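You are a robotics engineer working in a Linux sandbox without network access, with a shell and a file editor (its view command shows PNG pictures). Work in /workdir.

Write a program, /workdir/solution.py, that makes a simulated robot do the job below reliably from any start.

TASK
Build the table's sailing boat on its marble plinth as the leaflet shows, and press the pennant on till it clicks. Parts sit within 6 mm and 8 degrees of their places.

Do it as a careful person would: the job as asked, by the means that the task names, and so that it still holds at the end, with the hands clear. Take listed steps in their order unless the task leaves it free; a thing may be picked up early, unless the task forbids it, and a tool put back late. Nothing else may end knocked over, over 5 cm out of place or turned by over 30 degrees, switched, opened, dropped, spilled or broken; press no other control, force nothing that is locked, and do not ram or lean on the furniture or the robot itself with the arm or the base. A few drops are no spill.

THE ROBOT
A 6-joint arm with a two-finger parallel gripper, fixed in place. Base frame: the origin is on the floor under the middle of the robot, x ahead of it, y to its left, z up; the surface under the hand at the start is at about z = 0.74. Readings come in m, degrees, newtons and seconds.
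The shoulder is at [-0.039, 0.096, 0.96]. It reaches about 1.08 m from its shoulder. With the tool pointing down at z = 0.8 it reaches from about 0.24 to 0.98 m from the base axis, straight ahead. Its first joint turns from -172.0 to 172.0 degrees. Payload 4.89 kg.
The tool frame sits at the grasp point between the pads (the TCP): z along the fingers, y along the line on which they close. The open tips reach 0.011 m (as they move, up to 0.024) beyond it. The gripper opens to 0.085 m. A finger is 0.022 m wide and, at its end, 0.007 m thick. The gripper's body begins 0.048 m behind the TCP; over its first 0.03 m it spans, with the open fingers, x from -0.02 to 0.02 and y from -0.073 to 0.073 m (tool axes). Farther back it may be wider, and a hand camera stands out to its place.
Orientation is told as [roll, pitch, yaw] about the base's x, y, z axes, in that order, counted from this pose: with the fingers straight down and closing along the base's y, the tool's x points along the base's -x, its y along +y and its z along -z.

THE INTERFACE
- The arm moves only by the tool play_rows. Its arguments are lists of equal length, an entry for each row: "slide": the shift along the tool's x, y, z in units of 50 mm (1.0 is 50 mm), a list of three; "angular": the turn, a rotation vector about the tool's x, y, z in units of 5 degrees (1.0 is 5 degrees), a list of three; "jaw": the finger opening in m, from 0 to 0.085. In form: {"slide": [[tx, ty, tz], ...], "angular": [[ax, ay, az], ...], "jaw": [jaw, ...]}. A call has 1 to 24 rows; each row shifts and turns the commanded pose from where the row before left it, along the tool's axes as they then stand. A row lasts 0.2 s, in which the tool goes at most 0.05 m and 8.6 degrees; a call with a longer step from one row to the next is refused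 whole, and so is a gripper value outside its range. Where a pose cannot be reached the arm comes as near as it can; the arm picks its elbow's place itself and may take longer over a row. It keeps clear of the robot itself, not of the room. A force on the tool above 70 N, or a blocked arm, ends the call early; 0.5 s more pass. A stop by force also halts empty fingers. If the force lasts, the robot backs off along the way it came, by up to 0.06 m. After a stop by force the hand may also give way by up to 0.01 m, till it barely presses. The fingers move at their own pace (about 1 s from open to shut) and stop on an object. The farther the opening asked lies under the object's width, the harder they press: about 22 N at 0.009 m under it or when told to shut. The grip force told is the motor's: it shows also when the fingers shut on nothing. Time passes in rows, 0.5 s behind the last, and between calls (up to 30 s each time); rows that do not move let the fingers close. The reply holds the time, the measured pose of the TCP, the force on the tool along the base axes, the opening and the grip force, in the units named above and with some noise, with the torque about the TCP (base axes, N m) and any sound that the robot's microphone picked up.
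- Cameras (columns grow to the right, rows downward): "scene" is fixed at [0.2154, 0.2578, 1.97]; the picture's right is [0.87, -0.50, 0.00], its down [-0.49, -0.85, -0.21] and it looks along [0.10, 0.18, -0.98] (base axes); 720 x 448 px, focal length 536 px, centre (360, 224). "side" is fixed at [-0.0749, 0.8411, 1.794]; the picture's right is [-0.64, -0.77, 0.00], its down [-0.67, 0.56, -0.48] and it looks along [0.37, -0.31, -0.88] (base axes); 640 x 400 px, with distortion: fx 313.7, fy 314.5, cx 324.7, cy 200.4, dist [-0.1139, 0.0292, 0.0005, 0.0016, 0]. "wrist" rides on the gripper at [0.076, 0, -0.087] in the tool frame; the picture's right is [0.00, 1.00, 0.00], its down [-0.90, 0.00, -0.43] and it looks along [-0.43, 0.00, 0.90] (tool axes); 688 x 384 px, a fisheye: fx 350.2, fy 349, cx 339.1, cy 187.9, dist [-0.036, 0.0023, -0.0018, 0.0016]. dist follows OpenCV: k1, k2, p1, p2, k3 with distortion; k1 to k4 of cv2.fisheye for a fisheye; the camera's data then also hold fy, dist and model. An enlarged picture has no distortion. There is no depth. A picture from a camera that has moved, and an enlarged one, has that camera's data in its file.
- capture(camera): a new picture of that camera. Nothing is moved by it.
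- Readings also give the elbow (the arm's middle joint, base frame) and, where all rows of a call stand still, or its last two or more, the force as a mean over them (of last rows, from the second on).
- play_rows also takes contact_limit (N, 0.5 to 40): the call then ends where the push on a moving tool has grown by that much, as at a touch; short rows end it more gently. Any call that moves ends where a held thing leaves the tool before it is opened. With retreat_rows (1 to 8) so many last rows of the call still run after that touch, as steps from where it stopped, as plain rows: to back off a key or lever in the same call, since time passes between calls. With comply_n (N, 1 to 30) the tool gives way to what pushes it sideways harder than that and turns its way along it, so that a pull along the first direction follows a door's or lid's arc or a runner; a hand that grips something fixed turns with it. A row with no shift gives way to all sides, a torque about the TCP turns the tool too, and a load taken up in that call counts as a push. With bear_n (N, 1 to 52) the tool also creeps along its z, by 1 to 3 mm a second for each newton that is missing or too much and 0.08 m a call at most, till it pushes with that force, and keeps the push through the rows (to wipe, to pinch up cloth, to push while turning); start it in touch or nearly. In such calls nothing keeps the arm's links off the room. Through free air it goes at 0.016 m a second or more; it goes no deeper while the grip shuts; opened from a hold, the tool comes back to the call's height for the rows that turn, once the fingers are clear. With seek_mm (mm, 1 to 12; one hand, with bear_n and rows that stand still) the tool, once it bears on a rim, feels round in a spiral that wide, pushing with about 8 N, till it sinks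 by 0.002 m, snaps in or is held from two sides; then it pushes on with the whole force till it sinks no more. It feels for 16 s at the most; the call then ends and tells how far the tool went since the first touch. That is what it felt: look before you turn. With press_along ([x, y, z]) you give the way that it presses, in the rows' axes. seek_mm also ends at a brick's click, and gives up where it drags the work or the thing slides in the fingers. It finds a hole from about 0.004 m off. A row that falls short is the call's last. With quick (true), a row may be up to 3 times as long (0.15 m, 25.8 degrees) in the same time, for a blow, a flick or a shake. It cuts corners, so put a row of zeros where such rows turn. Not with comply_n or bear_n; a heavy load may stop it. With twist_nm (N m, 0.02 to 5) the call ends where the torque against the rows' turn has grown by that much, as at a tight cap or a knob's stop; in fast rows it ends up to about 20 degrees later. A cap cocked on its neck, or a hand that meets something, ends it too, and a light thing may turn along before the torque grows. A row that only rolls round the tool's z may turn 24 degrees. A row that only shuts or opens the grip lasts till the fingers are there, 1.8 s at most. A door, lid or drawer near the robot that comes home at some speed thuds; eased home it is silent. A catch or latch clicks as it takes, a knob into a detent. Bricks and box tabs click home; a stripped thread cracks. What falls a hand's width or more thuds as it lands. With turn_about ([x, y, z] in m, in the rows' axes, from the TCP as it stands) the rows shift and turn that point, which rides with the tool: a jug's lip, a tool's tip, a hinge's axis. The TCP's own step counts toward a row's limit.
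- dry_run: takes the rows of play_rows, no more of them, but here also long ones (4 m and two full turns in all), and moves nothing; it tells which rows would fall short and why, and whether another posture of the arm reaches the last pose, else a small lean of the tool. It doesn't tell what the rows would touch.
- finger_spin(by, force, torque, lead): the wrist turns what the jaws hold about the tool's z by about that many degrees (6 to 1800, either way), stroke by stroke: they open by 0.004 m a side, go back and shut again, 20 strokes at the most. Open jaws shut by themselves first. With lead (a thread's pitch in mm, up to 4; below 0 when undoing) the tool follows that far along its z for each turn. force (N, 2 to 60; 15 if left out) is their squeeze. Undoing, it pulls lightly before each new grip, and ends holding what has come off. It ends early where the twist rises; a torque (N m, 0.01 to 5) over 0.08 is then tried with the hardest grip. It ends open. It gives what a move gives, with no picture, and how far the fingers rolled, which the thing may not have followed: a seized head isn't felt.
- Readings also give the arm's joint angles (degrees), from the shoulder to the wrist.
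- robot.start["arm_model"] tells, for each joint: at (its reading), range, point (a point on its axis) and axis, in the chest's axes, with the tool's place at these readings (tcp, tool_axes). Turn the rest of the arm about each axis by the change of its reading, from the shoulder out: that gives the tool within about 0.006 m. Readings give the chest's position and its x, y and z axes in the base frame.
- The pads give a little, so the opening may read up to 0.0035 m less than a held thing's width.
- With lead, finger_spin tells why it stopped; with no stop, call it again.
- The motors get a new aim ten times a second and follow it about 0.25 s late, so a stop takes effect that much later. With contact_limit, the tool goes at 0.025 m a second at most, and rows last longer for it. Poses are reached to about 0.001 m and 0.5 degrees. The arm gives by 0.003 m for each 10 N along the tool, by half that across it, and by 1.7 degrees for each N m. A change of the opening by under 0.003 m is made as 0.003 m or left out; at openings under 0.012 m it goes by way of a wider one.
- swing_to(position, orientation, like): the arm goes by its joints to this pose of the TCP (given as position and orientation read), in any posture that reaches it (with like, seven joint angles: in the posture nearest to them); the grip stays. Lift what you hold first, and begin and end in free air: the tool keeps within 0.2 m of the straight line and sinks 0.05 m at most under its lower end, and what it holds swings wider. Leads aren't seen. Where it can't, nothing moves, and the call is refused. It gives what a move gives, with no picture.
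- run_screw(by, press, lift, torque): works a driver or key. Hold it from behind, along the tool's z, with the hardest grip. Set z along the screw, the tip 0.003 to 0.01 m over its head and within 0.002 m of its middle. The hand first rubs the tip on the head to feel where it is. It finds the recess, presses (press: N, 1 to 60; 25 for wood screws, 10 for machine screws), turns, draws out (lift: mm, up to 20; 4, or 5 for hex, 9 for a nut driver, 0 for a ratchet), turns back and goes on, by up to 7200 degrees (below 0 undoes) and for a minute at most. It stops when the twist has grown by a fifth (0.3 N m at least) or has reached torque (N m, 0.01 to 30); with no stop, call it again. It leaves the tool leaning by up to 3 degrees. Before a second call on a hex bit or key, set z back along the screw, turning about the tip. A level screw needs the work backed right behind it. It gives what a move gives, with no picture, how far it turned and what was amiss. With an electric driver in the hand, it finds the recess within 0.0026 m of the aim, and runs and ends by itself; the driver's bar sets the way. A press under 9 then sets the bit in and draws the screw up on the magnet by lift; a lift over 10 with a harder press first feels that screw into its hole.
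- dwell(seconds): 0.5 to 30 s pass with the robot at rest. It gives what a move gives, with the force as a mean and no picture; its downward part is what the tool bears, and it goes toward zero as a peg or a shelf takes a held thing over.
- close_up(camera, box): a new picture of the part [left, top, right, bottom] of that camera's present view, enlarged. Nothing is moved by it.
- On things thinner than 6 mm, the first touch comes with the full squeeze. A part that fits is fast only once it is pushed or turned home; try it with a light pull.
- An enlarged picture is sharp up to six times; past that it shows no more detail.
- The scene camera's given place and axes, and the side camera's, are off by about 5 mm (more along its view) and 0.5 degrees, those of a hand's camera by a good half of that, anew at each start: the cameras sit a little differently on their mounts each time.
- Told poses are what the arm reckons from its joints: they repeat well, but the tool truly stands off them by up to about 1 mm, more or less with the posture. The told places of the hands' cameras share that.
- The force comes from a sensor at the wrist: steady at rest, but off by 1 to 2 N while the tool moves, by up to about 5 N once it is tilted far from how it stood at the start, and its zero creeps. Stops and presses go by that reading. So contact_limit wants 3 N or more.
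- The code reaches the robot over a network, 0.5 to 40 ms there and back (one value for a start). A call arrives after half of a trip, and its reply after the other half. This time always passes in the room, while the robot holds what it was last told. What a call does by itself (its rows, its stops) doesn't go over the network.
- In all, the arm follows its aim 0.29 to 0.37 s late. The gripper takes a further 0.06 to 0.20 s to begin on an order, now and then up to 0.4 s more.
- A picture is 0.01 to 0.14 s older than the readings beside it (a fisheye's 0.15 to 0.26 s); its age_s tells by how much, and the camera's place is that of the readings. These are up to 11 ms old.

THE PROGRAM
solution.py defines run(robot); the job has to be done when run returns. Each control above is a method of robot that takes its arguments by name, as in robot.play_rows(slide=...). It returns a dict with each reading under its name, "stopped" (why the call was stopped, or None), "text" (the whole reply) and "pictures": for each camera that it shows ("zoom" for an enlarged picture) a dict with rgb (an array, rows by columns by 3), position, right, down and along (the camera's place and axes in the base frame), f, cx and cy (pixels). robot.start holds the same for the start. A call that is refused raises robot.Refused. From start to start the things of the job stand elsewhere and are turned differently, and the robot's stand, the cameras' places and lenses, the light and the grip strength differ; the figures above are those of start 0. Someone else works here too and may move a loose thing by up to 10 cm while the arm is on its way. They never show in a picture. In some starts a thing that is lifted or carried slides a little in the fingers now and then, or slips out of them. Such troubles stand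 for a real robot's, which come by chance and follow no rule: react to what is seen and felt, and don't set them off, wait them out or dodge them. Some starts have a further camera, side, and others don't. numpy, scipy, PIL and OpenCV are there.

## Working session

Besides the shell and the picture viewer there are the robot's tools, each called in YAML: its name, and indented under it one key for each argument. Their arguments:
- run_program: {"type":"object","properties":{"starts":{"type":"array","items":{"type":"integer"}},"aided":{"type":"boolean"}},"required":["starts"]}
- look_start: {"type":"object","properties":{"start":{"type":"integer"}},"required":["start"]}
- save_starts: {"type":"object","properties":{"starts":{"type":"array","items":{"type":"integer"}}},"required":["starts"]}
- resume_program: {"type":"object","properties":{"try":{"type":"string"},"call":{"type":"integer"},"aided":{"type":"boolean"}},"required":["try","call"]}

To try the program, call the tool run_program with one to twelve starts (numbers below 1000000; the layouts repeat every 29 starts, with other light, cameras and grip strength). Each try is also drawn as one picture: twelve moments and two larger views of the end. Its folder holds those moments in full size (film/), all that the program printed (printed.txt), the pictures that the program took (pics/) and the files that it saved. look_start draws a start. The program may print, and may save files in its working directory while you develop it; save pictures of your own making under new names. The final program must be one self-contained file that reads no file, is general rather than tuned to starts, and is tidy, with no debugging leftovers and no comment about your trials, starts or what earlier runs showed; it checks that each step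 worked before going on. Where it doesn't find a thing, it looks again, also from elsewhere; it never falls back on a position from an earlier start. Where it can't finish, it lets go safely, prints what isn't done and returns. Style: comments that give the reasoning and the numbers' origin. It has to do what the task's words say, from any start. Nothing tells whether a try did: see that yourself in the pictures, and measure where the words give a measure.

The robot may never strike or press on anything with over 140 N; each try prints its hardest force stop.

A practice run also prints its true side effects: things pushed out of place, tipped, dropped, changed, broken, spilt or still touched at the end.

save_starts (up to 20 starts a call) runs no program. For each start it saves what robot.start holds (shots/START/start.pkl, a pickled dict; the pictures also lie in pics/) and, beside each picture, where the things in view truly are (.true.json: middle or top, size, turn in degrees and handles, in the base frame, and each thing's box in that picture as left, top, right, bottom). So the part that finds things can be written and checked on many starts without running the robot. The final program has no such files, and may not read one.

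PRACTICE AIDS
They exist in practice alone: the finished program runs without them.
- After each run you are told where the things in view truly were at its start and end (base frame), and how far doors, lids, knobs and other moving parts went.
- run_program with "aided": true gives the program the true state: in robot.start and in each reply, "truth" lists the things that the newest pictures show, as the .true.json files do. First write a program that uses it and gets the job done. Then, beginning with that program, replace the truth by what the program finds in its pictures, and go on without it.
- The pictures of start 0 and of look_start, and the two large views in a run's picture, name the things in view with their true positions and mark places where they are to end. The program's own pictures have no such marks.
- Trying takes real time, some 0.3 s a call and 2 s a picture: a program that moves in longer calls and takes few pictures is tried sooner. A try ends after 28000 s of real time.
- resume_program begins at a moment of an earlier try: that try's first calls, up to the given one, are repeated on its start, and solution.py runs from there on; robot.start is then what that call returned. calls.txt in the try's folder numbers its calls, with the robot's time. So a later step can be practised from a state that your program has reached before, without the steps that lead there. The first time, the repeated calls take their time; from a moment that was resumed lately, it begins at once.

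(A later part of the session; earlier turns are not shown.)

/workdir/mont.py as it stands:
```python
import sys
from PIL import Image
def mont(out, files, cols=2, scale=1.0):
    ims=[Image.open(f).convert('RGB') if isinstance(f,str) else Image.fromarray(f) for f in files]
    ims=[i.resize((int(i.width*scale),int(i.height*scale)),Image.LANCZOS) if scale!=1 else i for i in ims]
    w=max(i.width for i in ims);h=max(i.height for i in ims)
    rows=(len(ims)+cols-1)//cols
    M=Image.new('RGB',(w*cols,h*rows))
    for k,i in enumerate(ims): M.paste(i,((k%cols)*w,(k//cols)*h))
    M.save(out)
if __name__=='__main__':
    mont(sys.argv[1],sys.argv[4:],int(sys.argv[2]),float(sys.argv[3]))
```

View /workdir/runs/016_start1/film.png

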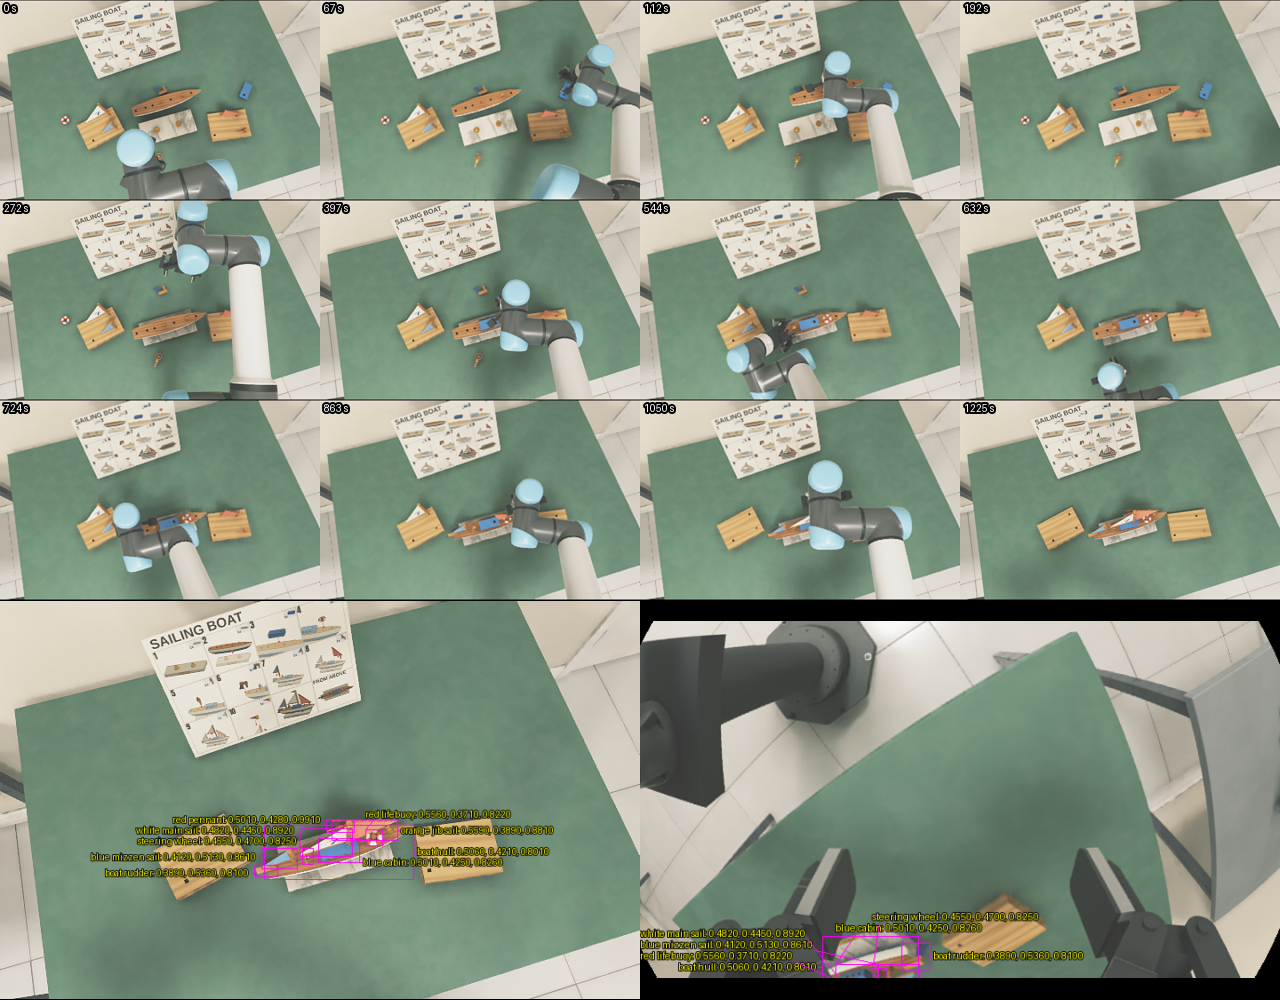

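```bash
cd /workdir && cat > lg.sh <<'E'
#!/bin/bash
# lg.sh run from_call to_call [pattern to drop]
awk -v a=$2 -v b=$3 '{ if (match($0,/^\[ *[0-9]+/)) c=substr($0,2,RLENGTH-1)+0; if (c>=a && c<=b) print }' runs/$1/printed.txt | grep -v "mean force:\|aim off" | grep -v "${4:-XXXX}" | sed 's/stopped in row \([0-9]*\): the force on the tool changed.*/TOUCH \1/' | cut -c1-170
E
chmod +x lg.sh; grep -n "DONE\|Trying\|heard\|relocate\|lay_down" runs/016_start0/printed.txt | cut -c1-150 | head -30;  grep -n "DONE\|Trying\|heard\|relocate\|lay_down" runs/016_start1/printed.txt | cut -c1-150
```

```text
163:[ 86   167] DONE hull [-0.51  0.13  0.07] [-0.1   0.02 -0.11] cpu 27 pics 20
200:[121   210] DONE cabin [0.62 0.37 0.47] [ 0.06 -0.08 -0.12] cpu 28 pics 25
234:[163   261] DONE lifebuoy [ 0.81 -0.13  1.92] [ 0.05 -0.05  0.28] cpu 30 pics 32
248:[181   288]   . 24  [  81.8  683.1 1087. ] F [-0.3, -0.3, 0.4] w 0.0 heard: thud stopped in row 10: the held thing left the tool; the commanded po
249:Trying again, as the wheel has slipped out of the fingers.
370:[301   411]  lay_down
398:Trying again, as no hold brings the wheel to its place.
403:Trying again, as no hold brings the wheel to its place.
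408:Trying again, as no hold brings the wheel to its place.
413:Trying again, as no hold brings the wheel to its place.
418:Trying again, as no hold brings the wheel to its place.
423:Trying again, as no hold brings the wheel to its place.
428:Trying again, as no hold brings the wheel to its place.
433:Trying again, as no hold brings the wheel to its place.
438:Trying again, as no hold brings the wheel to its place.
443:Trying again, as no hold brings the wheel to its place.
448:Trying again, as no hold brings the wheel to its place.
453:Trying again, as no hold brings the wheel to its place.
147:[ 64   116]   relocate plinth
160:[ 77   140]   relocate plinth
171:[ 90   164]   relocate plinth
189:[100   185]  lay_down
191:Trying again, as the hull has slipped out of the fingers.
249:[155   272] DONE hull [-1.07 -0.3   0.19] [-0.18 -0.25  0.23] cpu 40 pics 38
278:[194   324] DONE cabin [ 0.23 -0.66  0.2 ] [ 0.09  0.2  -0.1 ] cpu 42 pics 43
319:[249   397] DONE lifebuoy [-1.13  0.14  1.88] [-0.13 -0.09 -0.49] cpu 45 pics 48
351:[288   455]   relocate wheel
390:Trying again, as the wheel was not as it had been seen.
417:[344   547] DONE wheel [-0.24 -0.48  0.55] [ 0.17 -1.92  0.51] cpu 56 pics 66
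532:[505   751] DONE rudder [0.64 0.52 0.71] [-0.11 -0.2  -0.57] cpu 62 pics 86
579:[562   819] DONE mizzen [0.47 0.07 1.16] [-0.04 -1.81 -0.04] cpu 64 pics 93
700:[715   997] DONE jib [-0.03  0.26 -0.55] [-0.26 -0.48  0.25] cpu 67 pics 103
728:[750  1050] DONE main sail [-0.27 -0.45 -0.13] [-0.12 -2.02  1.17] cpu 68 pics 108
854:[879  1201]   . 2  [ 511.   417.1 1008.1] F [-1.0, -0.3, 15.2] w 0.0152 heard: snap
884:[897  1221] DONE pennant [0.06 0.78 1.06] [-0.29 -0.17 -0.12] cpu 70 pics 116
```

```bash
cd /workdir && ./lg.sh 016_start0 45 86; echo ......; ./lg.sh 016_start0 164 315 presence | head -130
```

```text
[ 45   104]   fit#65 hull q=0.95 moved [0.39 0.02 0.15] [-0.02  0.    0.06] err [-0.11  0.91  0.13]
[ 47   108]   . 8 5 [326.1 725.4 796.4] F [-0.1, -0.3, 0.4] w 0.0704 
[ 48   110]   . 7 5 [325.8 725.4 783.6] F [0.2, 0.2, 0.2] w 0.0704 
[ 53   114]   feel [0.23 0.01 0.26] [326.5 724.9 783. ] 0.0704
[ 56   118]   feel [ 0.04 -0.26 -2.1 ] [327.  724.9 791.3] 0.0573
[ 58   120]   feel [ 0.23 -0.26 -2.18] [327.4 725.1 803. ] 0.0573
[ 58   120]  show
[ 62   131]   fit#66 hull q=0.85 moved [-0.51 -0.62 -0.15] [ 0.22  0.32 -0.06] err [-0.33 -0.19  0.13]
[ 62   131]  show -> True
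[ 62   131]  take_aim
[ 65   136]   fit#67 hull q=0.92 moved [-0.    0.33  0.1 ] [-0.19 -0.11  0.12] err [-0.12 -0.61 -0.47]
[ 65   136]   fit#68 plinth q=0.89 moved [-0.   -0.02  0.01] [-0.    0.   -0.02] err [-0.71 -0.32  0.01]
[ 65   136]  take_aim -> True
[ 65   136]  lower (0, 0)
[ 70   140]   feel [ 0.36 -0.39 -2.24] [434.7 421.  832.4] 0.0573
[ 71   143]   . 22 3.5 [435.  421.2 826.9] F [0.1, -0.4, -2.0] w 0.0573 TOUCH 9
[ 72   144]   feel [ 0.21 -0.61 -1.77] [435.2 421.2 827.1] 0.0573
[ 73   148]   . 17 3.5 [435.1 420.8 813.4] F [0.1, -0.9, -2.1] w 0.0573 TOUCH 17
[ 74   149]   feel [ 0.1  -0.3  -1.88] [435.2 420.8 813.5] 0.0573
[ 75   150]  lower -> True
[ 75   150]  release
[ 79   154]   fit#69 hull q=0.94 moved [-0.19 -0.15  0.07] [ 0.04  0.07 -0.14] err [-0.73 -0.2   0.08]
[ 79   154]  measure hull (60, 240)
[ 86   167]   fit#70 hull q=0.72 moved [-0.32  0.28 -0.01] [-0.14 -0.06  0.03] err [-0.77  0.19  0.07]
[ 86   167]  measure -> True
[ 86   167] DONE hull [-0.51  0.13  0.07] [-0.1   0.02 -0.11] cpu 27 pics 20
[ 86   167] build cabin
[ 86   167]  refresh
......
[164   261]  pick wheel
[164   261]   route
[164   261]   route -> fittings block w 0.032299999999999995 tcp [-20.21   5.57  36.94] z [ 0.64 -0.29 -0.71] 1.9s
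[167   270]   fit#83 wheel q=0.78 moved [0.01 1.   0.69] [-0.14  0.15 -0.03] err [ 0.49  1.61 -0.01]
[169   273]   . 8 5 [ 88.1 689.4 774.8] F [-1.4, 2.9, 1.5] w 0.0453 
[170   275]   . 7 5 [ 80.5 684.5 767. ] F [-1.6, 3.3, 1.7] w 0.0453 
[175   279]   feel [-1.35  3.63  1.69] [ 80.1 683.4 765.8] 0.0453
[178   283]   feel [-1.13  3.36  1.3 ] [ 81.  683.1 773.6] 0.0315
[180   285]   feel [-1.57  3.62  1.24] [ 81.  683.2 785.9] 0.0315
[180   285]  show
[181   288]   . 24  [  81.8  683.1 1087. ] F [-0.3, -0.3, 0.4] w 0.0 heard: thud stopped in row 10: the held thing left the tool; the commanded pose is now the measured o
Trying again, as the wheel has slipped out of the fingers.
[181   288]  find wheel
[184   290]   identify wheel
[187   295]    fit#84 wheel q=0.84 moved [-0.01 -0.66  0.14] [-1.15 -0.21 -0.06] err [-0.04  0.53 -0.05]
[187   295]    fit#85 wheel q=0.53 moved [-0.3   0.49  1.58] [-0.8   0.08  0.4 ] err [ 3.58  3.48 -0.48]
[187   295]    fit#86 wheel q=0.21 moved [ 0.23 -0.11 -0.26] [ 0.05  0.44 -0.22] err [-0.62 -1.63  4.12]
[187   295]    fit#87 wheel q=0.24 moved [-0.09  0.32 -1.3 ] [ 0.21 -1.36 -0.36] err [-1.32 -0.2   4.12]
[187   295]    fit#88 wheel q=0.13 moved [ 0.54 -0.16  0.8 ] [-0.36  1.16  0.33] err [-0.23  1.89  4.11]
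[187   295]   identify -> True
[187   295]  refresh
[188   295]  pick wheel
[188   295]   route
[188   295]   route -> fittings block w 0.032299999999999995 tcp [-22.55  -4.67  34.78] z [ 0.77  0.25 -0.59] 2.2s
[191   305]   fit#89 wheel q=0.59 moved [ 0.21 -0.4   1.25] [-0.15  0.28 -0.02] err [ 1.23  0.86 -0.3 ]
[193   308]   . 8 5 [268.2 783.3 777. ] F [-0.5, 3.7, 1.9] w 0.0444 
[194   310]   . 7 5 [261.1 782.4 768.9] F [-0.9, 4.3, 2.2] w 0.0444 
[199   314]   feel [-1.    3.44  1.74] [259.9 782.2 767.9] 0.0444
[202   318]   feel [-1.24  3.52  1.23] [260.1 782.7 776.4] 0.0315
[204   320]   feel [-1.1   3.61  1.11] [259.7 782.4 788.2] 0.0315
[204   320]  show
[208   328]   fit#90 wheel q=0.87 moved [-0.61 -1.    0.06] [-0.7   0.08 -0.21] err [-0.97 -0.57  0.42]
[208   328]  show -> True
[208   328]  take_aim
[211   330]   fit#91 wheel q=0.00 moved [-0.01  0.15 -0.02] [ 0.14 -0.04  0.05] err [-1.28 -0.69  0.69]
[211   330]  take_aim -> False
[211   330]  show
[214   333]   fit#92 wheel q=0.88 moved [-0.15 -0.1  -0.48] [0.07 0.02 0.05] err [-0.99 -0.34  0.13]
[214   333]  show -> True
[214   333]  take_aim
[217   336]   fit#93 wheel q=0.00 moved [0.1  0.09 0.04] [ 0.04 -0.04 -0.03] err [-1.73 -0.68  0.54]
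[217   336]  take_aim -> False
[217   336]  show
[220   339]   fit#94 wheel q=0.88 moved [0.11 0.29 0.29] [0.09 0.05 0.06] err [-0.84  0.16  1.22]
[220   339]  show -> True
[220   339]  take_aim
[223   341]   fit#95 wheel q=0.00 moved [-0.13 -0.09 -0.06] [-0.04  0.03 -0.08] err [-1.45 -0.14  1.18]
[223   341]  take_aim -> False
[223   341]  show
[226   344]   fit#96 wheel q=0.91 moved [0.04 0.1  0.22] [ 0.   -0.02 -0.02] err [-1.34 -0.23  0.78]
[226   344]  show -> True
[226   344]  take_aim
[229   346]   fit#97 wheel q=0.00 moved [-0.01 -0.14 -0.05] [-0.06 -0.03 -0.08] err [-1.42 -0.34  0.67]
[229   346]  take_aim -> False
[229   346]  show
[232   349]   fit#98 wheel q=0.89 moved [-0.28 -0.13 -0.15] [ 0.07  0.1  -0.03] err [-1.45 -0.6   0.84]
[232   349]  show -> True
[232   349]  take_aim
[235   352]   fit#99 wheel q=0.00 moved [0.14 0.04 0.04] [ 0.01 -0.1   0.04] err [-1.62  0.17  0.43]
[235   352]  take_aim -> False
[235   352]  show
[238   355]   fit#100 wheel q=0.88 moved [ 0.15  0.22 -0.05] [ 0.01 -0.03  0.05] err [-1.49  0.    0.41]
[238   355]  show -> True
[238   355]  take_aim
[241   357]   fit#101 wheel q=0.00 moved [ 0.01 -0.02 -0.01] [-0.   -0.04 -0.09] err [-1.66  0.17  0.85]
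[241   357]  take_aim -> False
[241   357]  show
[244   360]   fit#102 wheel q=0.90 moved [0.21 0.16 0.07] [ 0.04 -0.03 -0.04] err [-1.2  -0.59  0.53]
[244   360]  show -> True
[244   360]  take_aim
[247   363]   fit#103 wheel q=0.00 moved [-0.22 -0.02 -0.14] [-0.01  0.15 -0.01] err [-0.77  0.01  0.75]
[247   363]  take_aim -> False
[247   363]  show
[250   365]   fit#104 wheel q=0.90 moved [-0.33 -0.25  0.11] [-0.    0.05 -0.06] err [-0.82  0.4   1.26]
[250   365]  show -> True
[250   365]  take_aim
[253   368]   fit#105 wheel q=0.00 moved [ 0.04 -0.03 -0.04] [-0.01  0.03 -0.03] err [-1.26 -0.01  1.33]
[253   368]  take_aim -> False
[253   368]  show
[256   371]   fit#106 wheel q=0.90 moved [ 0.02  0.36 -0.41] [0.07 0.05 0.05] err [-1.15  0.22  1.18]
[256   371]  show -> True
[256   371]  take_aim
[259   373]   fit#107 wheel q=0.00 moved [ 0.19 -0.19  0.05] [-0.1  -0.03 -0.11] err [-1.41 -0.58  0.25]
[259   373]  take_aim -> False
[259   373]  show
[262   376]   fit#108 wheel q=0.89 moved [ 0.07 -0.04  0.11] [ 0.01 -0.01 -0.03] err [-1.62 -0.05  0.69]
[262   376]  show -> True
[262   376]  take_aim
[265   379]   fit#109 wheel q=0.00 moved [ 0.19 -0.04 -0.02] [-0.01 -0.06 -0.05] err [-1.57 -0.29  0.71]
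[265   379]  take_aim -> False
[265   379]  show
[268   382]   fit#110 wheel q=0.88 moved [ 0.05 -0.05 -0.05] [-0.   -0.02  0.06] err [-1.52 -0.15  0.41]
[268   382]  show -> True
[268   382]  take_aim
[271   384]   fit#111 wheel q=0.00 moved [ 0.1  -0.06 -0.01] [-0.    0.01 -0.07] err [-1.61 -0.22  0.21]
[271   384]  take_aim -> False
[271   384]  show
[274   387]   fit#112 wheel q=0.89 moved [-0.01 -0.25  0.23] [-0.    0.04 -0.09] err [-0.96 -0.37  0.57]
[274   387]  show -> True
[274   387]  take_aim
[277   389]   fit#113 wheel q=0.00 moved [-0.08 -0.15 -0.09] [-0.11  0.01 -0.09] err [-1.26 -0.09  0.95]
[277   389]  take_aim -> False
[277   389]  show
[280   392]   fit#114 wheel q=0.89 moved [ 0.2   0.36 -0.34] [0.11 0.06 0.14] err [-1.3  -0.6   0.73]
[280   392]  show -> True
[280   392]  take_aim
[283   395]   fit#115 wheel q=0.00 moved [-0.06 -0.21  0.02] [-0.12 -0.04 -0.11] err [-1.08 -0.48  0.17]
[283   395]  take_aim -> False
[283   395]  show
[286   398]   fit#116 wheel q=0.88 moved [-0.3  -0.21  0.27] [-0.03  0.02 -0.09] err [-1.73 -0.57  0.62]
[286   398]  show -> True
[286   398]  take_aim
[289   400]   fit#117 wheel q=0.00 moved [-0.12  0.13 -0.06] [ 0.1  -0.02  0.06] err [-1.78 -0.28  0.53]
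[289   400]  take_aim -> False
[289   400]  show
[292   403]   fit#118 wheel q=0.89 moved [-0.3   0.25 -0.44] [ 0.06 -0.01  0.1 ] err [-1.37  0.18  0.69]
[292   403]  show -> True
[292   403]  take_aim
[295   405]   fit#119 wheel q=0.02 moved [0.25 0.03 0.03] [ 0.06 -0.06 -0.  ] err [-1.67 -0.63  0.76]
[295   405]  take_aim -> False
[295   405]  show
[298   408]   fit#120 wheel q=0.88 moved [ 0.22 -0.15  0.32] [ 0.07  0.03 -0.11] err [-1.59 -0.08  0.89]
[298   408]  show -> True
[298   408]  take_aim
[301   411]   fit#121 wheel q=0.00 moved [ 0.06 -0.13 -0.06] [-0.07 -0.07 -0.11] err [-0.77  0.14  1.  ]
[301   411]  take_aim -> False
[301   411]  lay_down
[303   420]   . 24 3.5 [143.3 391.9 795.2] F [0.0, -0.3, 0.5] w 0.0315 TOUCH 21
[305   423]   identify wheel
[308   425]    fit#122 wheel q=0.34 moved [-0.15 -0.35 -1.36] [ 0.19  1.62 -0.41] err [-0.56 -1.28  2.12]
```

```bash
cd /workdir && python mont.py v/a.png 3 0.7 runs/016_start0/f091_wheel.jpg runs/016_start0/f089_wheel.jpg runs/016_start0/f122_wheel.jpg; ./lg.sh 016_start0 304 316 | head -30; ./lg.sh 016_start1 42 155 presence | cut -c1-130
```

```text
[305   423]   identify wheel
[308   425]    fit#122 wheel q=0.34 moved [-0.15 -0.35 -1.36] [ 0.19  1.62 -0.41] err [-0.56 -1.28  2.12]
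[308   425]    presence whee 0.43/1.0
[308   425]    fit#123 wheel q=0.11 moved [-0.33 -0.09  0.18] [-0.05  0.25  0.11] err [ 3.7  -0.26  2.12]
[308   425]    presence whee 0.19/1.0
[308   425]    fit#124 wheel q=0.15 moved [0.   0.29 0.04] [ 0.36 -0.01 -0.01] err [-1.52  1.35 -2.09]
[308   425]    presence whee 0.19/1.0
[308   425]    fit#125 wheel q=0.06 moved [ 0.7  -0.11  0.81] [ 0.31 -1.92 -0.41] err [1.4  1.32 2.11]
[308   425]    presence whee 0.16/1.0
[308   425]    fit#126 wheel q=0.12 moved [-0.   -0.18  0.1 ] [-3.96 -0.18 -0.64] err [-1.47  0.64 -2.49]
[312   435]    presence whee 0.15/1.0
[312   435]    fit#127 wheel q=0.88 moved [-0.79 -1.74 -0.2 ] [ -1.8    6.63 -12.75] err [ 0.3   0.18 -0.7 ]
[312   435]    presence whee 0.49/1.0, whee 0.53/1.0
[312   435]    fit#128 wheel q=0.37 moved [1.67 1.74 1.66] [-4.64 -2.4  11.91] err [-0.15  2.07  0.48]
[312   435]    presence whee 0.17/1.0, whee 0.50/1.0
[312   435]    fit#129 wheel q=0.15 moved [1.11 0.26 0.2 ] [ 3.93 -1.47 -0.86] err [ 0.5   2.04 -1.7 ]
[312   435]    presence whee 0.17/1.0, whee 0.33/1.0
[312   435]    fit#130 wheel q=0.28 moved [-0.29  1.77  0.6 ] [ 4.69  0.33 -1.91] err [-0.06  1.22 -4.47]
[312   435]    presence whee 0.35/1.0, whee 0.31/1.0
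[312   435]    fit#131 wheel q=0.55 moved [-0.25  0.44  0.69] [ 13.53   3.82 -28.44] err [ 0.39  0.71 -1.57]
[312   435]   presence whee 0.35/1.0, whee 0.53/1.0
[312   435]   identify -> True
[312   435]  refresh
[313   435]  presence asse 0.53/1.0, asse 0.60/0.5, asse 0.75/1.0, rudd 0.55/1.0, whee 0.00/0.0
[313   435]  pick wheel
[313   435]   route
Trying again, as no hold brings the wheel to its place.
[313   435]  refresh
[314   435]  presence asse 0.53/1.0, asse 0.60/0.5, asse 0.75/1.0, rudd 0.55/1.0, whee 0.00/0.0
[314   435]  pick wheel
[ 42    88]  pick hull
[ 42    88]   route
[ 42    88]   route -> plinth w 0.058 tcp [-0.    0.   -3.08] z [ 0.  0. -1.] 1.3s
[ 45    94]   fit#65 hull q=0.96 moved [-0.8  -0.31 -0.16] [-0.03 -0.17 -0.01] err [-0.44  1.03 -0.17]
[ 47    97]   . 8 5 [594.4 485.  795.6] F [-0.2, 0.0, 0.1] w 0.0705 
[ 48    99]   . 7 5 [594.3 484.7 783.5] F [0.5, -0.8, 1.3] w 0.0705 
[ 53   104]   feel [0.62 0.42 0.6 ] [594.5 483.5 782.7] 0.0705
[ 56   108]   feel [ 0.57 -0.11 -2.18] [594.6 483.7 791.3] 0.0572
[ 58   111]   feel [ 0.92 -0.06 -2.08] [594.6 483.5 802.7] 0.0572
[ 58   111]  show
[ 61   113]   fit#66 hull q=0.92 moved [-0.35 -0.14  0.23] [-0.02  0.28 -0.27] err [-1.26  0.84  0.31]
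[ 61   113]  show -> True
[ 61   113]  take_aim
[ 64   116]   fit#67 hull q=0.94 moved [-0.13 -0.04 -0.43] [-0.03  0.03  0.  ] err [-0.92  1.4  -0.13]
[ 64   116]   fit#68 plinth q=0.00 moved [0. 0. 0.] [0. 0. 0.] err [-1.6  -0.19  0.32]
[ 64   116]   relocate plinth
[ 64   116]    measure plinth (90, 210) 0.008
[ 70   128]     fit#69 plinth q=0.79 moved [ 0.42 -0.18 -0.34] [-1.06  0.34  0.01] err [-1.03 -0.41 -0.01]
[ 70   128]    measure -> True
[ 70   128]  take_aim -> False
[ 70   128]  show
[ 74   138]   fit#70 hull q=0.73 moved [-0.71 -0.18 -1.5 ] [ 0.46 -0.3   0.21] err [ 1.38 -1.04 -0.42]
[ 74   138]  show -> True
[ 74   138]  take_aim
[ 77   140]   fit#71 hull q=0.76 moved [-0.01 -0.02  0.36] [ 0.12 -0.33 -0.21] err [ 0.71 -1.55 -0.66]
[ 77   140]   fit#72 plinth q=0.00 moved [0. 0. 0.] [0. 0. 0.] err [-1.03 -0.41 -0.01]
[ 77   140]   relocate plinth
[ 77   140]    measure plinth (90, 210) 0.008
[ 83   152]     fit#73 plinth q=0.89 moved [-0.02 -0.34  0.11] [-0.41  0.24  0.13] err [-1.1  -0.59  0.11]
[ 83   152]    measure -> True
[ 83   152]  take_aim -> False
[ 83   152]  show
[ 87   161]   fit#74 hull q=0.70 moved [-1.01  0.23 -1.52] [-0.01 -1.63  0.23] err [ 3.62 -3.37 -0.95]
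[ 87   161]  show -> True
[ 87   161]  take_aim
[ 90   164]   fit#75 hull q=0.73 moved [-0.03 -0.22 -0.17] [ 0.08 -0.18 -0.  ] err [ 3.53 -3.36 -1.15]
[ 90   164]   fit#76 plinth q=0.00 moved [0. 0. 0.] [0. 0. 0.] err [-1.1  -0.59  0.11]
[ 90   164]   relocate plinth
[ 90   164]    measure plinth (90, 210) 0.008
[ 96   176]     fit#77 plinth q=0.90 moved [ 0.07  0.23 -0.01] [-0.12 -0.07 -0.05] err [-0.88 -0.42  0.09]
[ 96   176]    measure -> True
[ 96   176]  take_aim -> False
[ 96   176]  show
[100   185]   fit#78 hull q=0.18 moved [-0.26  0.27 -0.36] [-1.09 -2.58  0.01] err [ 1.26  0.55 78.31]
[100   185]   fit#79 hull q=0.18 moved [-0.29  0.43  0.2 ] [-1.38 -3.04  0.09] err [ 1.38  0.54 78.87]
[100   185]   fit#80 hull q=0.16 moved [-0.33  0.24  0.57] [-2.02  2.43 -0.06] err [ 0.04  1.28 71.26]
[100   185]   fit#81 hull q=0.05 moved [ 0.4   0.08 -0.01] [-0.22  0.09 -0.13] err [ 1.81  0.04 78.37]
[100   185]   fit#82 hull q=0.06 moved [ 0.48 -0.02  0.23] [ 0.79  0.53 -0.2 ] err [ 1.82  0.18 70.59]
[100   185]   fit#83 hull q=0.02 moved [-0.27  0.13 -0.17] [-0.56 -0.96  0.36] err [ 0.44  1.37 79.07]
[100   185]   fit#84 hull q=0.09 moved [-0.37 -0.03 -0.76] [ 0.65 -1.16 -2.65] err [ 0.35  1.56 70.51]
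[100   185]   fit#85 hull q=0.01 moved [-0.22 -0.03 -0.61] [ 0.04 -2.78  0.09] err [ 2.89 -1.08 77.93]
[100   185]   fit#86 hull q=0.03 moved [-0.    0.02 -0.35] [-0.12 -1.04 -0.04] err [ 2.61 -0.89 69.99]
[100   185]   fit#87 hull q=0.16 moved [1.13 0.13 2.46] [-0.4  -1.79 -0.32] err [ 1.99 -0.14 81.3 ]
[100   185]   fit#88 hull q=0.09 moved [-1.86 -0.08  0.4 ] [ 0.56  2.08 -0.46] err [-1.16  3.01 73.95]
[100   185]  show -> False
[100   185]  lay_down
[101   186]   . 18  [656.6 420.3 875.1] F [1.0, -0.5, -0.1] w 0.0 stopped in row 1: the held thing left the tool; the commanded po
Trying again, as the hull has slipped out of the fingers.
[101   186]  find hull
[104   192]   fit#89 hull q=0.91 moved [-4.26 -0.65  0.  ] [-0.  -0.  -2.9] err [-0.31  0.35  0.  ]
[104   192]   fit#90 hull q=0.50 moved [ 1.84  0.09 -0.  ] [ 0.   -0.   -0.22] err [-15.93  15.26  -0.  ]
[104   192]   fit#91 hull q=0.40 moved [-6.32 -1.26  2.41] [-0.04  1.65  0.75] err [ 3.75  4.65 -1.65]
[104   192]   identify hull
[107   201]    fit#92 hull q=0.42 moved [ 4.02 -2.13  0.  ] [ 0.2  -0.01  1.65] err [-14.25  14.25   0.01]
[107   201]    fit#93 hull q=0.36 moved [2.12 0.24 0.03] [ 0.03 -0.26 -1.77] err [-23.62  23.64   0.03]
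[107   201]    fit#94 hull q=0.13 moved [ 2.57  0.49 -0.79] [-0.19 -0.67 -0.26] err [12.99  2.59 -1.64]
[107   201]    fit#95 hull q=0.17 moved [-0.61 -0.42 -0.97] [-0.02  0.64 -0.26] err [-10.08  26.27  -1.65]
[107   201]    fit#96 hull q=0.03 moved [-2.39 -0.57  1.11] [ 0.03 -0.67 -0.3 ] err [-8.95 25.25 -1.64]
[110   207]    fit#97 hull q=0.89 moved [-1.86  3.55 -6.5 ] [-43.15  -2.89  -0.76] err [-0.65  0.53  0.85]
[110   207]    fit#98 hull q=0.27 moved [-2.85  2.41 -8.56] [-14.99  -4.73  -0.9 ] err [ 5.27 -6.44  4.03]
[110   207]    fit#99 hull q=0.31 moved [ 2.85 -2.91 -5.95] [19.48 -6.84 -1.39] err [-21.11  21.18  -0.06]
[110   207]    fit#100 hull q=0.14 moved [1.4  0.61 1.44] [14.79  0.64  5.35] err [-25.33  29.99   8.69]
[110   207]    fit#101 hull q=0.16 moved [ 1.62  0.22 -1.21] [-5.81  6.98 -3.72] err [-15.66  15.08  10.61]
[110   207]   identify -> True
[110   207]  refresh
[111   207]  pick hull
[111   207]   route
[111   207]   route -> plinth w 0.058 tcp [-0.    0.   -3.08] z [ 0.  0. -1.] 0.0s
[114   215]   fit#102 hull q=0.96 moved [ 1.42 -0.02 -0.75] [ 0.01  0.1  -0.  ] err [ 0.32 -0.47  0.09]
[116   218]   . 8 5 [655.1 420.5 794.6] F [-0.1, 0.0, 0.3] w 0.0699 
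[117   220]   . 7 5 [654.8 420.7 783.4] F [0.9, -0.3, 0.0] w 0.0699 
[122   225]   feel [ 0.89 -0.25 -0.19] [654.3 420.5 783.1] 0.0699
[125   229]   feel [ 0.56  0.46 -3.29] [654.4 420.6 791.1] 0.0572
[127   232]   feel [ 0.1   0.47 -2.37] [654.8 420.4 803. ] 0.0572
[127   232]  show
[130   236]   fit#103 hull q=0.93 moved [-0.09 -0.45 -0.26] [ 0.35  0.02 -0.17] err [ 0.75  0.05 -0.37]
[130   236]  show -> True
[130   236]  take_aim
[133   239]   fit#104 hull q=0.93 moved [-0.06  0.38 -0.14] [-0.17 -0.07  0.15] err [ 0.68 -0.51  0.09]
[133   239]   fit#105 plinth q=0.90 moved [-0.    0.22 -0.04] [ 0.    0.   -0.05] err [-0.73 -0.27  0.05]
[133   239]  take_aim -> True
[133   239]  lower (0, 0)
[138   244]   feel [-0.03  0.04 -1.76] [505.9 419.9 832.6] 0.0572
[139   248]   . 22 3.5 [505.9 420.4 820.4] F [0.9, 0.3, -1.3] w 0.0572 TOUCH 15
[140   248]   feel [ 0.94  0.75 -1.73] [506.  420.4 820.6] 0.0572
[142   252]   . 10 3.5 [505.9 420.5 813.3] F [0.5, 0.4, -1.2] w 0.0572 TOUCH 10
[143   253]   feel [ 0.41  0.27 -1.21] [506.  420.5 813.6] 0.0572
[144   254]  lower -> True
[144   254]  release
[148   259]   fit#106 hull q=0.95 moved [ 0.04 -0.32 -0.15] [0.02 0.03 0.16] err [ 0.35 -0.66 -0.15]
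[148   259]  measure hull (60, 240)
[155   272]   fit#107 hull q=0.74 moved [-1.11  0.02  0.34] [-0.2  -0.27  0.07] err [-0.4   0.05  0.2 ]
[155   272]  measure -> True
[155   272] DONE hull [-1.07 -0.3   0.19] [-0.18 -0.25  0.23] cpu 40 pics 38
[155   272] build cabin
[155   272]  refresh
```

View /workdir/v/a.png

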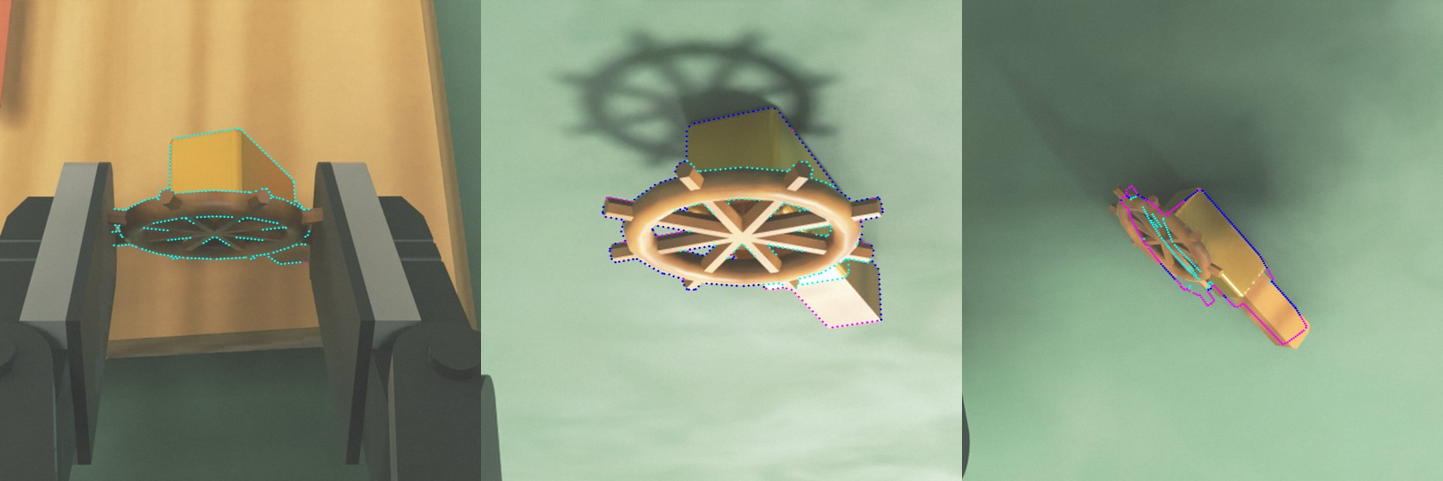

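```bash
cd /workdir && ./lg.sh 016_start1 250 460 "presence\|route$\|refresh\|show$\|take_aim$" | cut -c1-130
```

```text
[250   397]  pick wheel
[250   397]   route -> None w 0.032299999999999995 tcp [-23.99   0.    23.5 ] z [ 1. -0.  0.] 3.2s
[254   409]   fit#118 wheel q=0.86 moved [-0.27 -0.27  1.61] [0.13 0.29 0.17] err [1.3  0.67 0.19]
[256   413]   . 8 5 [370.4 401.2 782.4] F [0.4, 0.8, 0.3] w 0.0452 
[257   415]   . 7 5 [370.5 401.  770.3] F [0.6, 0.5, 0.9] w 0.0452 
[260   418]   feel [ 0.94 -0.08  0.51] [369.3 401.5 770.2] 0.0452
[263   422]   feel [ 0.61  0.03 -0.14] [369.3 401.5 778.3] 0.0316
[265   424]   feel [ 0.4   0.48 -0.69] [369.1 401.2 789.9] 0.0316
[268   430]   fit#119 wheel q=0.90 moved [ 0.37 -1.29  1.24] [ 0.03  0.26 -0.23] err [-1.47 -0.52 -0.28]
[268   430]  show -> True
[271   432]   fit#120 wheel q=0.91 moved [-0.16  0.35 -0.08] [ 0.08 -0.19  0.17] err [-1.76 -0.57  0.45]
[271   432]  take_aim -> True
[271   432]  lower (0, 0)
[276   438]   feel [1.44 0.75 0.57] [284.8 363.3 773.7] 0.0316
[277   440]   . 6 3.5 [284.9 363.4 770.5] F [-0.1, 0.4, 1.2] w 0.0316 TOUCH 6
[278   440]   feel [-0.05  0.42  0.94] [284.9 363.4 770.5] 0.0316
[279   441]  lower -> True
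[279   441]  release
[283   446]   fit#121 wheel q=0.93 moved [-0.28 -0.2  -0.64] [ 0.12  0.09 -0.01] err [-1.54 -0.25  0.18]
[284   446]  pick wheel
[284   446]   route -> hull w 0.032299999999999995 tcp [-20.21  -5.57  36.94] z [ 0.64  0.29 -0.71] 0.0s
[288   455]   fit#122 wheel q=0.00 moved [-0.    0.11 -0.06] [-0.05 -0.   -0.  ] err [ -7.41 -60.3    0.19]
[288   455]   relocate wheel
[288   455]    measure wheel (90, 210) 0.008
[295   470]     fit#123 wheel q=0.00 moved [ 0.02 -0.    0.01] [0.02 0.   0.  ] err [ -7.55 -60.26   0.16]
[295   470]    measure -> False
[295   470]    identify wheel
[298   472]     fit#124 wheel q=0.12 moved [ 0.15  0.98 -1.09] [3.96 0.13 0.66] err [-15.33 -26.58  -0.49]
[298   472]     fit#125 wheel q=0.56 moved [-0.06 -6.81  3.09] [-16.84   0.09   0.19] err [ -9.37 -24.28  -0.04]
[298   472]     fit#126 wheel q=0.21 moved [-0.05 -0.23  0.39] [1.06 0.03 0.1 ] err [-20.63 -23.44  -0.47]
[298   472]     fit#127 wheel q=0.10 moved [ 0.21 -1.26 -0.78] [-4.09 -0.19 -0.71] err [ -7.86 -28.48  -0.46]
[298   472]     fit#128 wheel q=0.11 moved [0.09 0.32 1.28] [-0.28 -1.9   0.44] err [-16.53 -24.41   4.12]
[301   478]     fit#129 wheel q=0.07 moved [-0.38 -0.03 -0.96] [0.07 1.22 1.4 ] err [-15.86 -18.53   6.25]
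[301   478]     fit#130 wheel q=0.12 moved [-0.54 -0.96  0.12] [ 3.35  0.06 -1.7 ] err [-17.55 -16.55  11.08]
[301   478]     fit#131 wheel q=0.00 moved [-0.26 -0.04 -0.15] [-0.11  0.73  0.14] err [-12.05 -51.93  57.65]
[301   478]     fit#132 wheel q=0.08 moved [ 0.02  1.04 -1.36] [ 5.4  -2.04 -5.35] err [-15.75 -17.24  12.35]
[301   478]     fit#133 wheel q=0.00 moved [-0.23  0.1   0.02] [-0.02  0.47 -0.61] err [-11.15 -51.14  58.91]
[301   478]    identify -> False
[301   478]    find wheel
[304   484]     identify wheel
[307   489]      fit#134 wheel q=0.95 moved [-0.13 -1.31 -0.23] [-1.9   0.26 -0.02] err [-1.3  -0.42  0.  ]
[307   489]      fit#135 wheel q=0.29 moved [-0.11  0.47  0.59] [2.34 0.14 0.58] err [ 2.09 -0.18 -0.47]
[307   489]      fit#136 wheel q=0.20 moved [ 0.25 -0.08 -0.18] [-0.18 -1.05  0.29] err [-3.82 -1.08  4.12]
[307   489]      fit#137 wheel q=0.14 moved [ 0.7   0.38 -1.11] [ 0.04 -0.63 -0.11] err [-1.14 -0.71  4.11]
[307   489]      fit#138 wheel q=0.57 moved [-0.01 -1.43  1.01] [-1.83  0.03  0.2 ] err [  3.17 -10.42  -0.08]
[307   489]     identify -> True
Trying again, as the wheel was not as it had been seen.
[308   489]  pick wheel
[308   489]   route -> hull w 0.032299999999999995 tcp [-20.21  -5.57  36.94] z [ 0.64  0.29 -0.71] 0.1s
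[312   500]   fit#139 wheel q=0.94 moved [-0.2   0.76 -0.79] [-0.11 -0.02 -0.29] err [-0.18 -0.38  0.21]
[314   503]   . 8 5 [269.9 413.2 773. ] F [0.3, 0.2, -2.0] w 0.0449 
[315   505]   . 7 5 [277.9 416.6 765.5] F [0.4, 0.3, -2.6] w 0.0449 
[320   510]   feel [ 0.3   0.59 -2.28] [277.4 417.7 765.8] 0.0449
[323   513]   feel [ 0.11  0.53 -3.05] [277.5 417.8 773.8] 0.0316
[325   516]   feel [ 0.17  0.73 -3.17] [277.6 417.7 785.7] 0.0316
[329   526]   fit#140 wheel q=0.73 moved [-2.08  0.24 -1.61] [ 0.76  0.43 -0.64] err [-0.49  1.18 -0.47]
[329   526]  show -> True
[332   530]   fit#141 wheel q=0.74 moved [0.2  0.17 0.45] [ 0.1  -0.16  0.14] err [-1.31  1.19 -0.48]
[332   530]   fit#142 hull q=0.92 moved [-0.11  0.   -0.58] [-0.   -0.02  0.07] err [-1.27  1.32 -0.79]
[332   530]  take_aim -> True
[332   530]  lower (0, 0)
[336   534]   feel [-0.69  1.57 -1.86] [439.6 478.5 878.5] 0.0316
[337   540]   . 24 3.5 [439.  478.3 854.5] F [-0.9, 2.0, -0.9] w 0.0316 
[338   541]   . 4 3.5 [439.  478.1 853.5] F [-0.3, 1.8, -0.1] w 0.0316 TOUCH 4
[339   542]   feel [-0.44  1.54 -0.55] [439.  478.1 853.5] 0.0316
[340   543]  lower -> True
[340   543]  release
[344   547]   fit#143 wheel q=0.95 moved [-0.24 -0.48  0.55] [ 0.17 -1.92  0.51] err [-0.53  0.69 -0.01]
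[344   547] DONE wheel [-0.24 -0.48  0.55] [ 0.17 -1.92  0.51] cpu 56 pics 66
[344   547] build rudder
[345   547]  pick rudder
[345   547]   route -> None w 0.042 tcp [-13.    19.7   14.69] z [ 0.   -0.77 -0.64] 0.4s
[348   554]   fit#144 rudder q=0.78 moved [ 0.57  0.52 -1.96] [0.57 1.6  0.54] err [ 0.    0.71 -0.37]
[350   558]   . 8 5 [623.3 515.3 777. ] F [1.2, -0.8, -1.0] w 0.054 
[351   560]   . 6 5 [627.5 521.  766.8] F [1.2, -0.5, -1.5] w 0.054 
[356   564]   feel [ 1.54 -0.32 -2.39] [628.  522.1 766.9] 0.054
[359   569]   feel [ 1.47  0.03 -2.45] [627.7 522.3 775.1] 0.042
[361   572]   feel [ 1.57 -0.67 -1.89] [627.8 522.2 786.8] 0.042
[365   580]   fit#145 rudder q=0.82 moved [ 0.53  0.48 -0.77] [ 3.67 -0.48 -1.14] err [-1.18  0.08 -1.15]
[365   580]  show -> True
[365   580]  fallback 0.042
[368   586]   fit#146 rudder q=0.92 moved [-0.8  -0.42  0.19] [-0.29  0.24 -0.73] err [-0.58  1.4   0.17]
[368   586]  take_aim -> True
[368   586]  lower (0, 0)
[373   592]   feel [ 1.81 -0.26 -0.68] [298.4 353.9 770.5] 0.042
[374   593]   . 5 3.5 [298.5 354.2 768.2] F [1.6, -0.3, 0.6] w 0.042 TOUCH 5
[375   594]   feel [ 1.82 -0.33  0.13] [298.4 354.2 768.2] 0.042
[376   595]  lower -> True
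[376   595]  release
[380   600]   fit#147 rudder q=0.95 moved [-0.75  0.81  0.51] [-0.61 -0.36 -0.21] err [-0.55  0.82  1.13]
[381   600]  pick rudder
[381   600]   route -> None w 0.042 tcp [-13.    17.84  11.3 ] z [ 0. -1.  0.] 0.7s
[384   604]   fit#148 rudder q=0.90 moved [-0.12 -0.03 -0.71] [0.34 0.03 0.07] err [-0.67  1.52  1.04]
[386   608]   . 8 5 [298.5 359.6 776.9] F [0.2, 1.0, 0.9] w 0.054 
[387   610]   . 6 5 [298.4 358.3 765.1] F [0.4, 0.6, 0.4] w 0.054 
[392   614]   feel [0.88 1.19 0.52] [298.2 357.1 765.7] 0.054
[395   619]   feel [0.54 0.29 0.31] [298.4 357.1 773.7] 0.042
[397   622]   feel [0.33 0.86 0.11] [299.  357.3 785.5] 0.042
[400   625]   fit#149 rudder q=0.94 moved [-0.17 -1.18 -0.62] [ 0.73 -0.42 -0.12] err [-1.15  0.85  0.02]
[400   625]  show -> True
[403   627]   fit#150 rudder q=0.93 moved [-0.05  0.05 -0.11] [-0.32  0.03  0.09] err [-1.09  1.58 -0.41]
[403   627]  take_aim -> True
[403   627]  lower (0, 0)
[408   632]   feel [0.55 0.78 0.54] [309.1 365.3 768.8] 0.042
[409   634]   . 5 3.5 [309.1 365.7 766.1] F [0.5, 0.9, 1.0] w 0.042 TOUCH 5
[410   635]   feel [0.54 0.63 1.26] [309.1 365.6 766.1] 0.042
[411   636]  lower -> True
[411   636]  release
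[415   640]   fit#151 rudder q=0.93 moved [-0.2   0.43 -0.29] [-0.04  0.02 -0.07] err [-1.21  1.23  0.7 ]
[416   640]  pick rudder
[416   640]   route -> None w 0.042 tcp [-13.    18.12  18.  ] z [ 0.   -0.64 -0.77] 0.3s
[420   649]   fit#152 rudder q=0.72 moved [-0.25 -0.71  2.27] [ 0.7  -0.06 -0.11] err [ 0.24 -0.57  0.32]
[422   652]   . 8 5 [321.4 354.  773.4] F [3.2, -0.7, 1.0] w 0.054 
[423   654]   . 6 5 [315.3 359.9 764.5] F [1.7, -0.2, 1.5] w 0.054 
[428   659]   feel [ 2.94 -0.11  0.78] [314.4 359.4 765.3] 0.054
[431   664]   feel [2.63 0.13 0.68] [315.1 359.7 773.6] 0.042
[433   666]   feel [ 2.33 -0.5   0.61] [315.  358.7 785.3] 0.042
[436   672]   fit#153 rudder q=0.51 moved [-0.27 -1.37  1.41] [-0.86  0.16 -0.23] err [0.24 1.14 2.64]
[436   672]   fit#154 rudder q=0.89 moved [-0.72 -1.72 -0.32] [-1.07 -0.58 -0.16] err [-0.61  0.74  0.82]
[436   672]  show -> True
[439   674]   fit#155 rudder q=0.75 moved [ 0.03 -0.1  -0.04] [-0.14  0.   -0.  ] err [0.08 0.9  0.88]
[439   674]  take_aim -> True
[439   674]  lower (0, 0)
[444   679]   feel [-1.15  2.16  1.12] [306.1 392.  785.9] 0.042
[445   680]   . 5 3.5 [306.2 392.1 785. ] F [-1.2, 2.4, 2.5] w 0.042 TOUCH 5
[446   682]   feel [-1.31  2.61  2.44] [306.2 392.1 785. ] 0.042
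[447   682]  lower -> True
[447   682]  release
[451   687]   fit#156 rudder q=0.79 moved [-1.5  -2.29  0.24] [ 0.62 -0.34 -0.01] err [-1.22 -0.07  0.04]
[452   687]  pick rudder
[452   687]   route -> hull w 0.012 tcp [-13.    0.   27.3] z [ 0.  0. -1.] 0.0s
[455   692]   fit#157 rudder q=0.89 moved [1.   0.44 0.09] [-0.43 -0.05  0.49] err [-0.23  0.16 -0.13]
[457   696]   . 8 5 [309.6 371.3 803.6] F [1.3, -0.3, 1.4] w 0.0241 
[458   697]   . 6 5 [307.3 370.9 791.7] F [1.0, 0.4, 1.3] w 0.0241 
```

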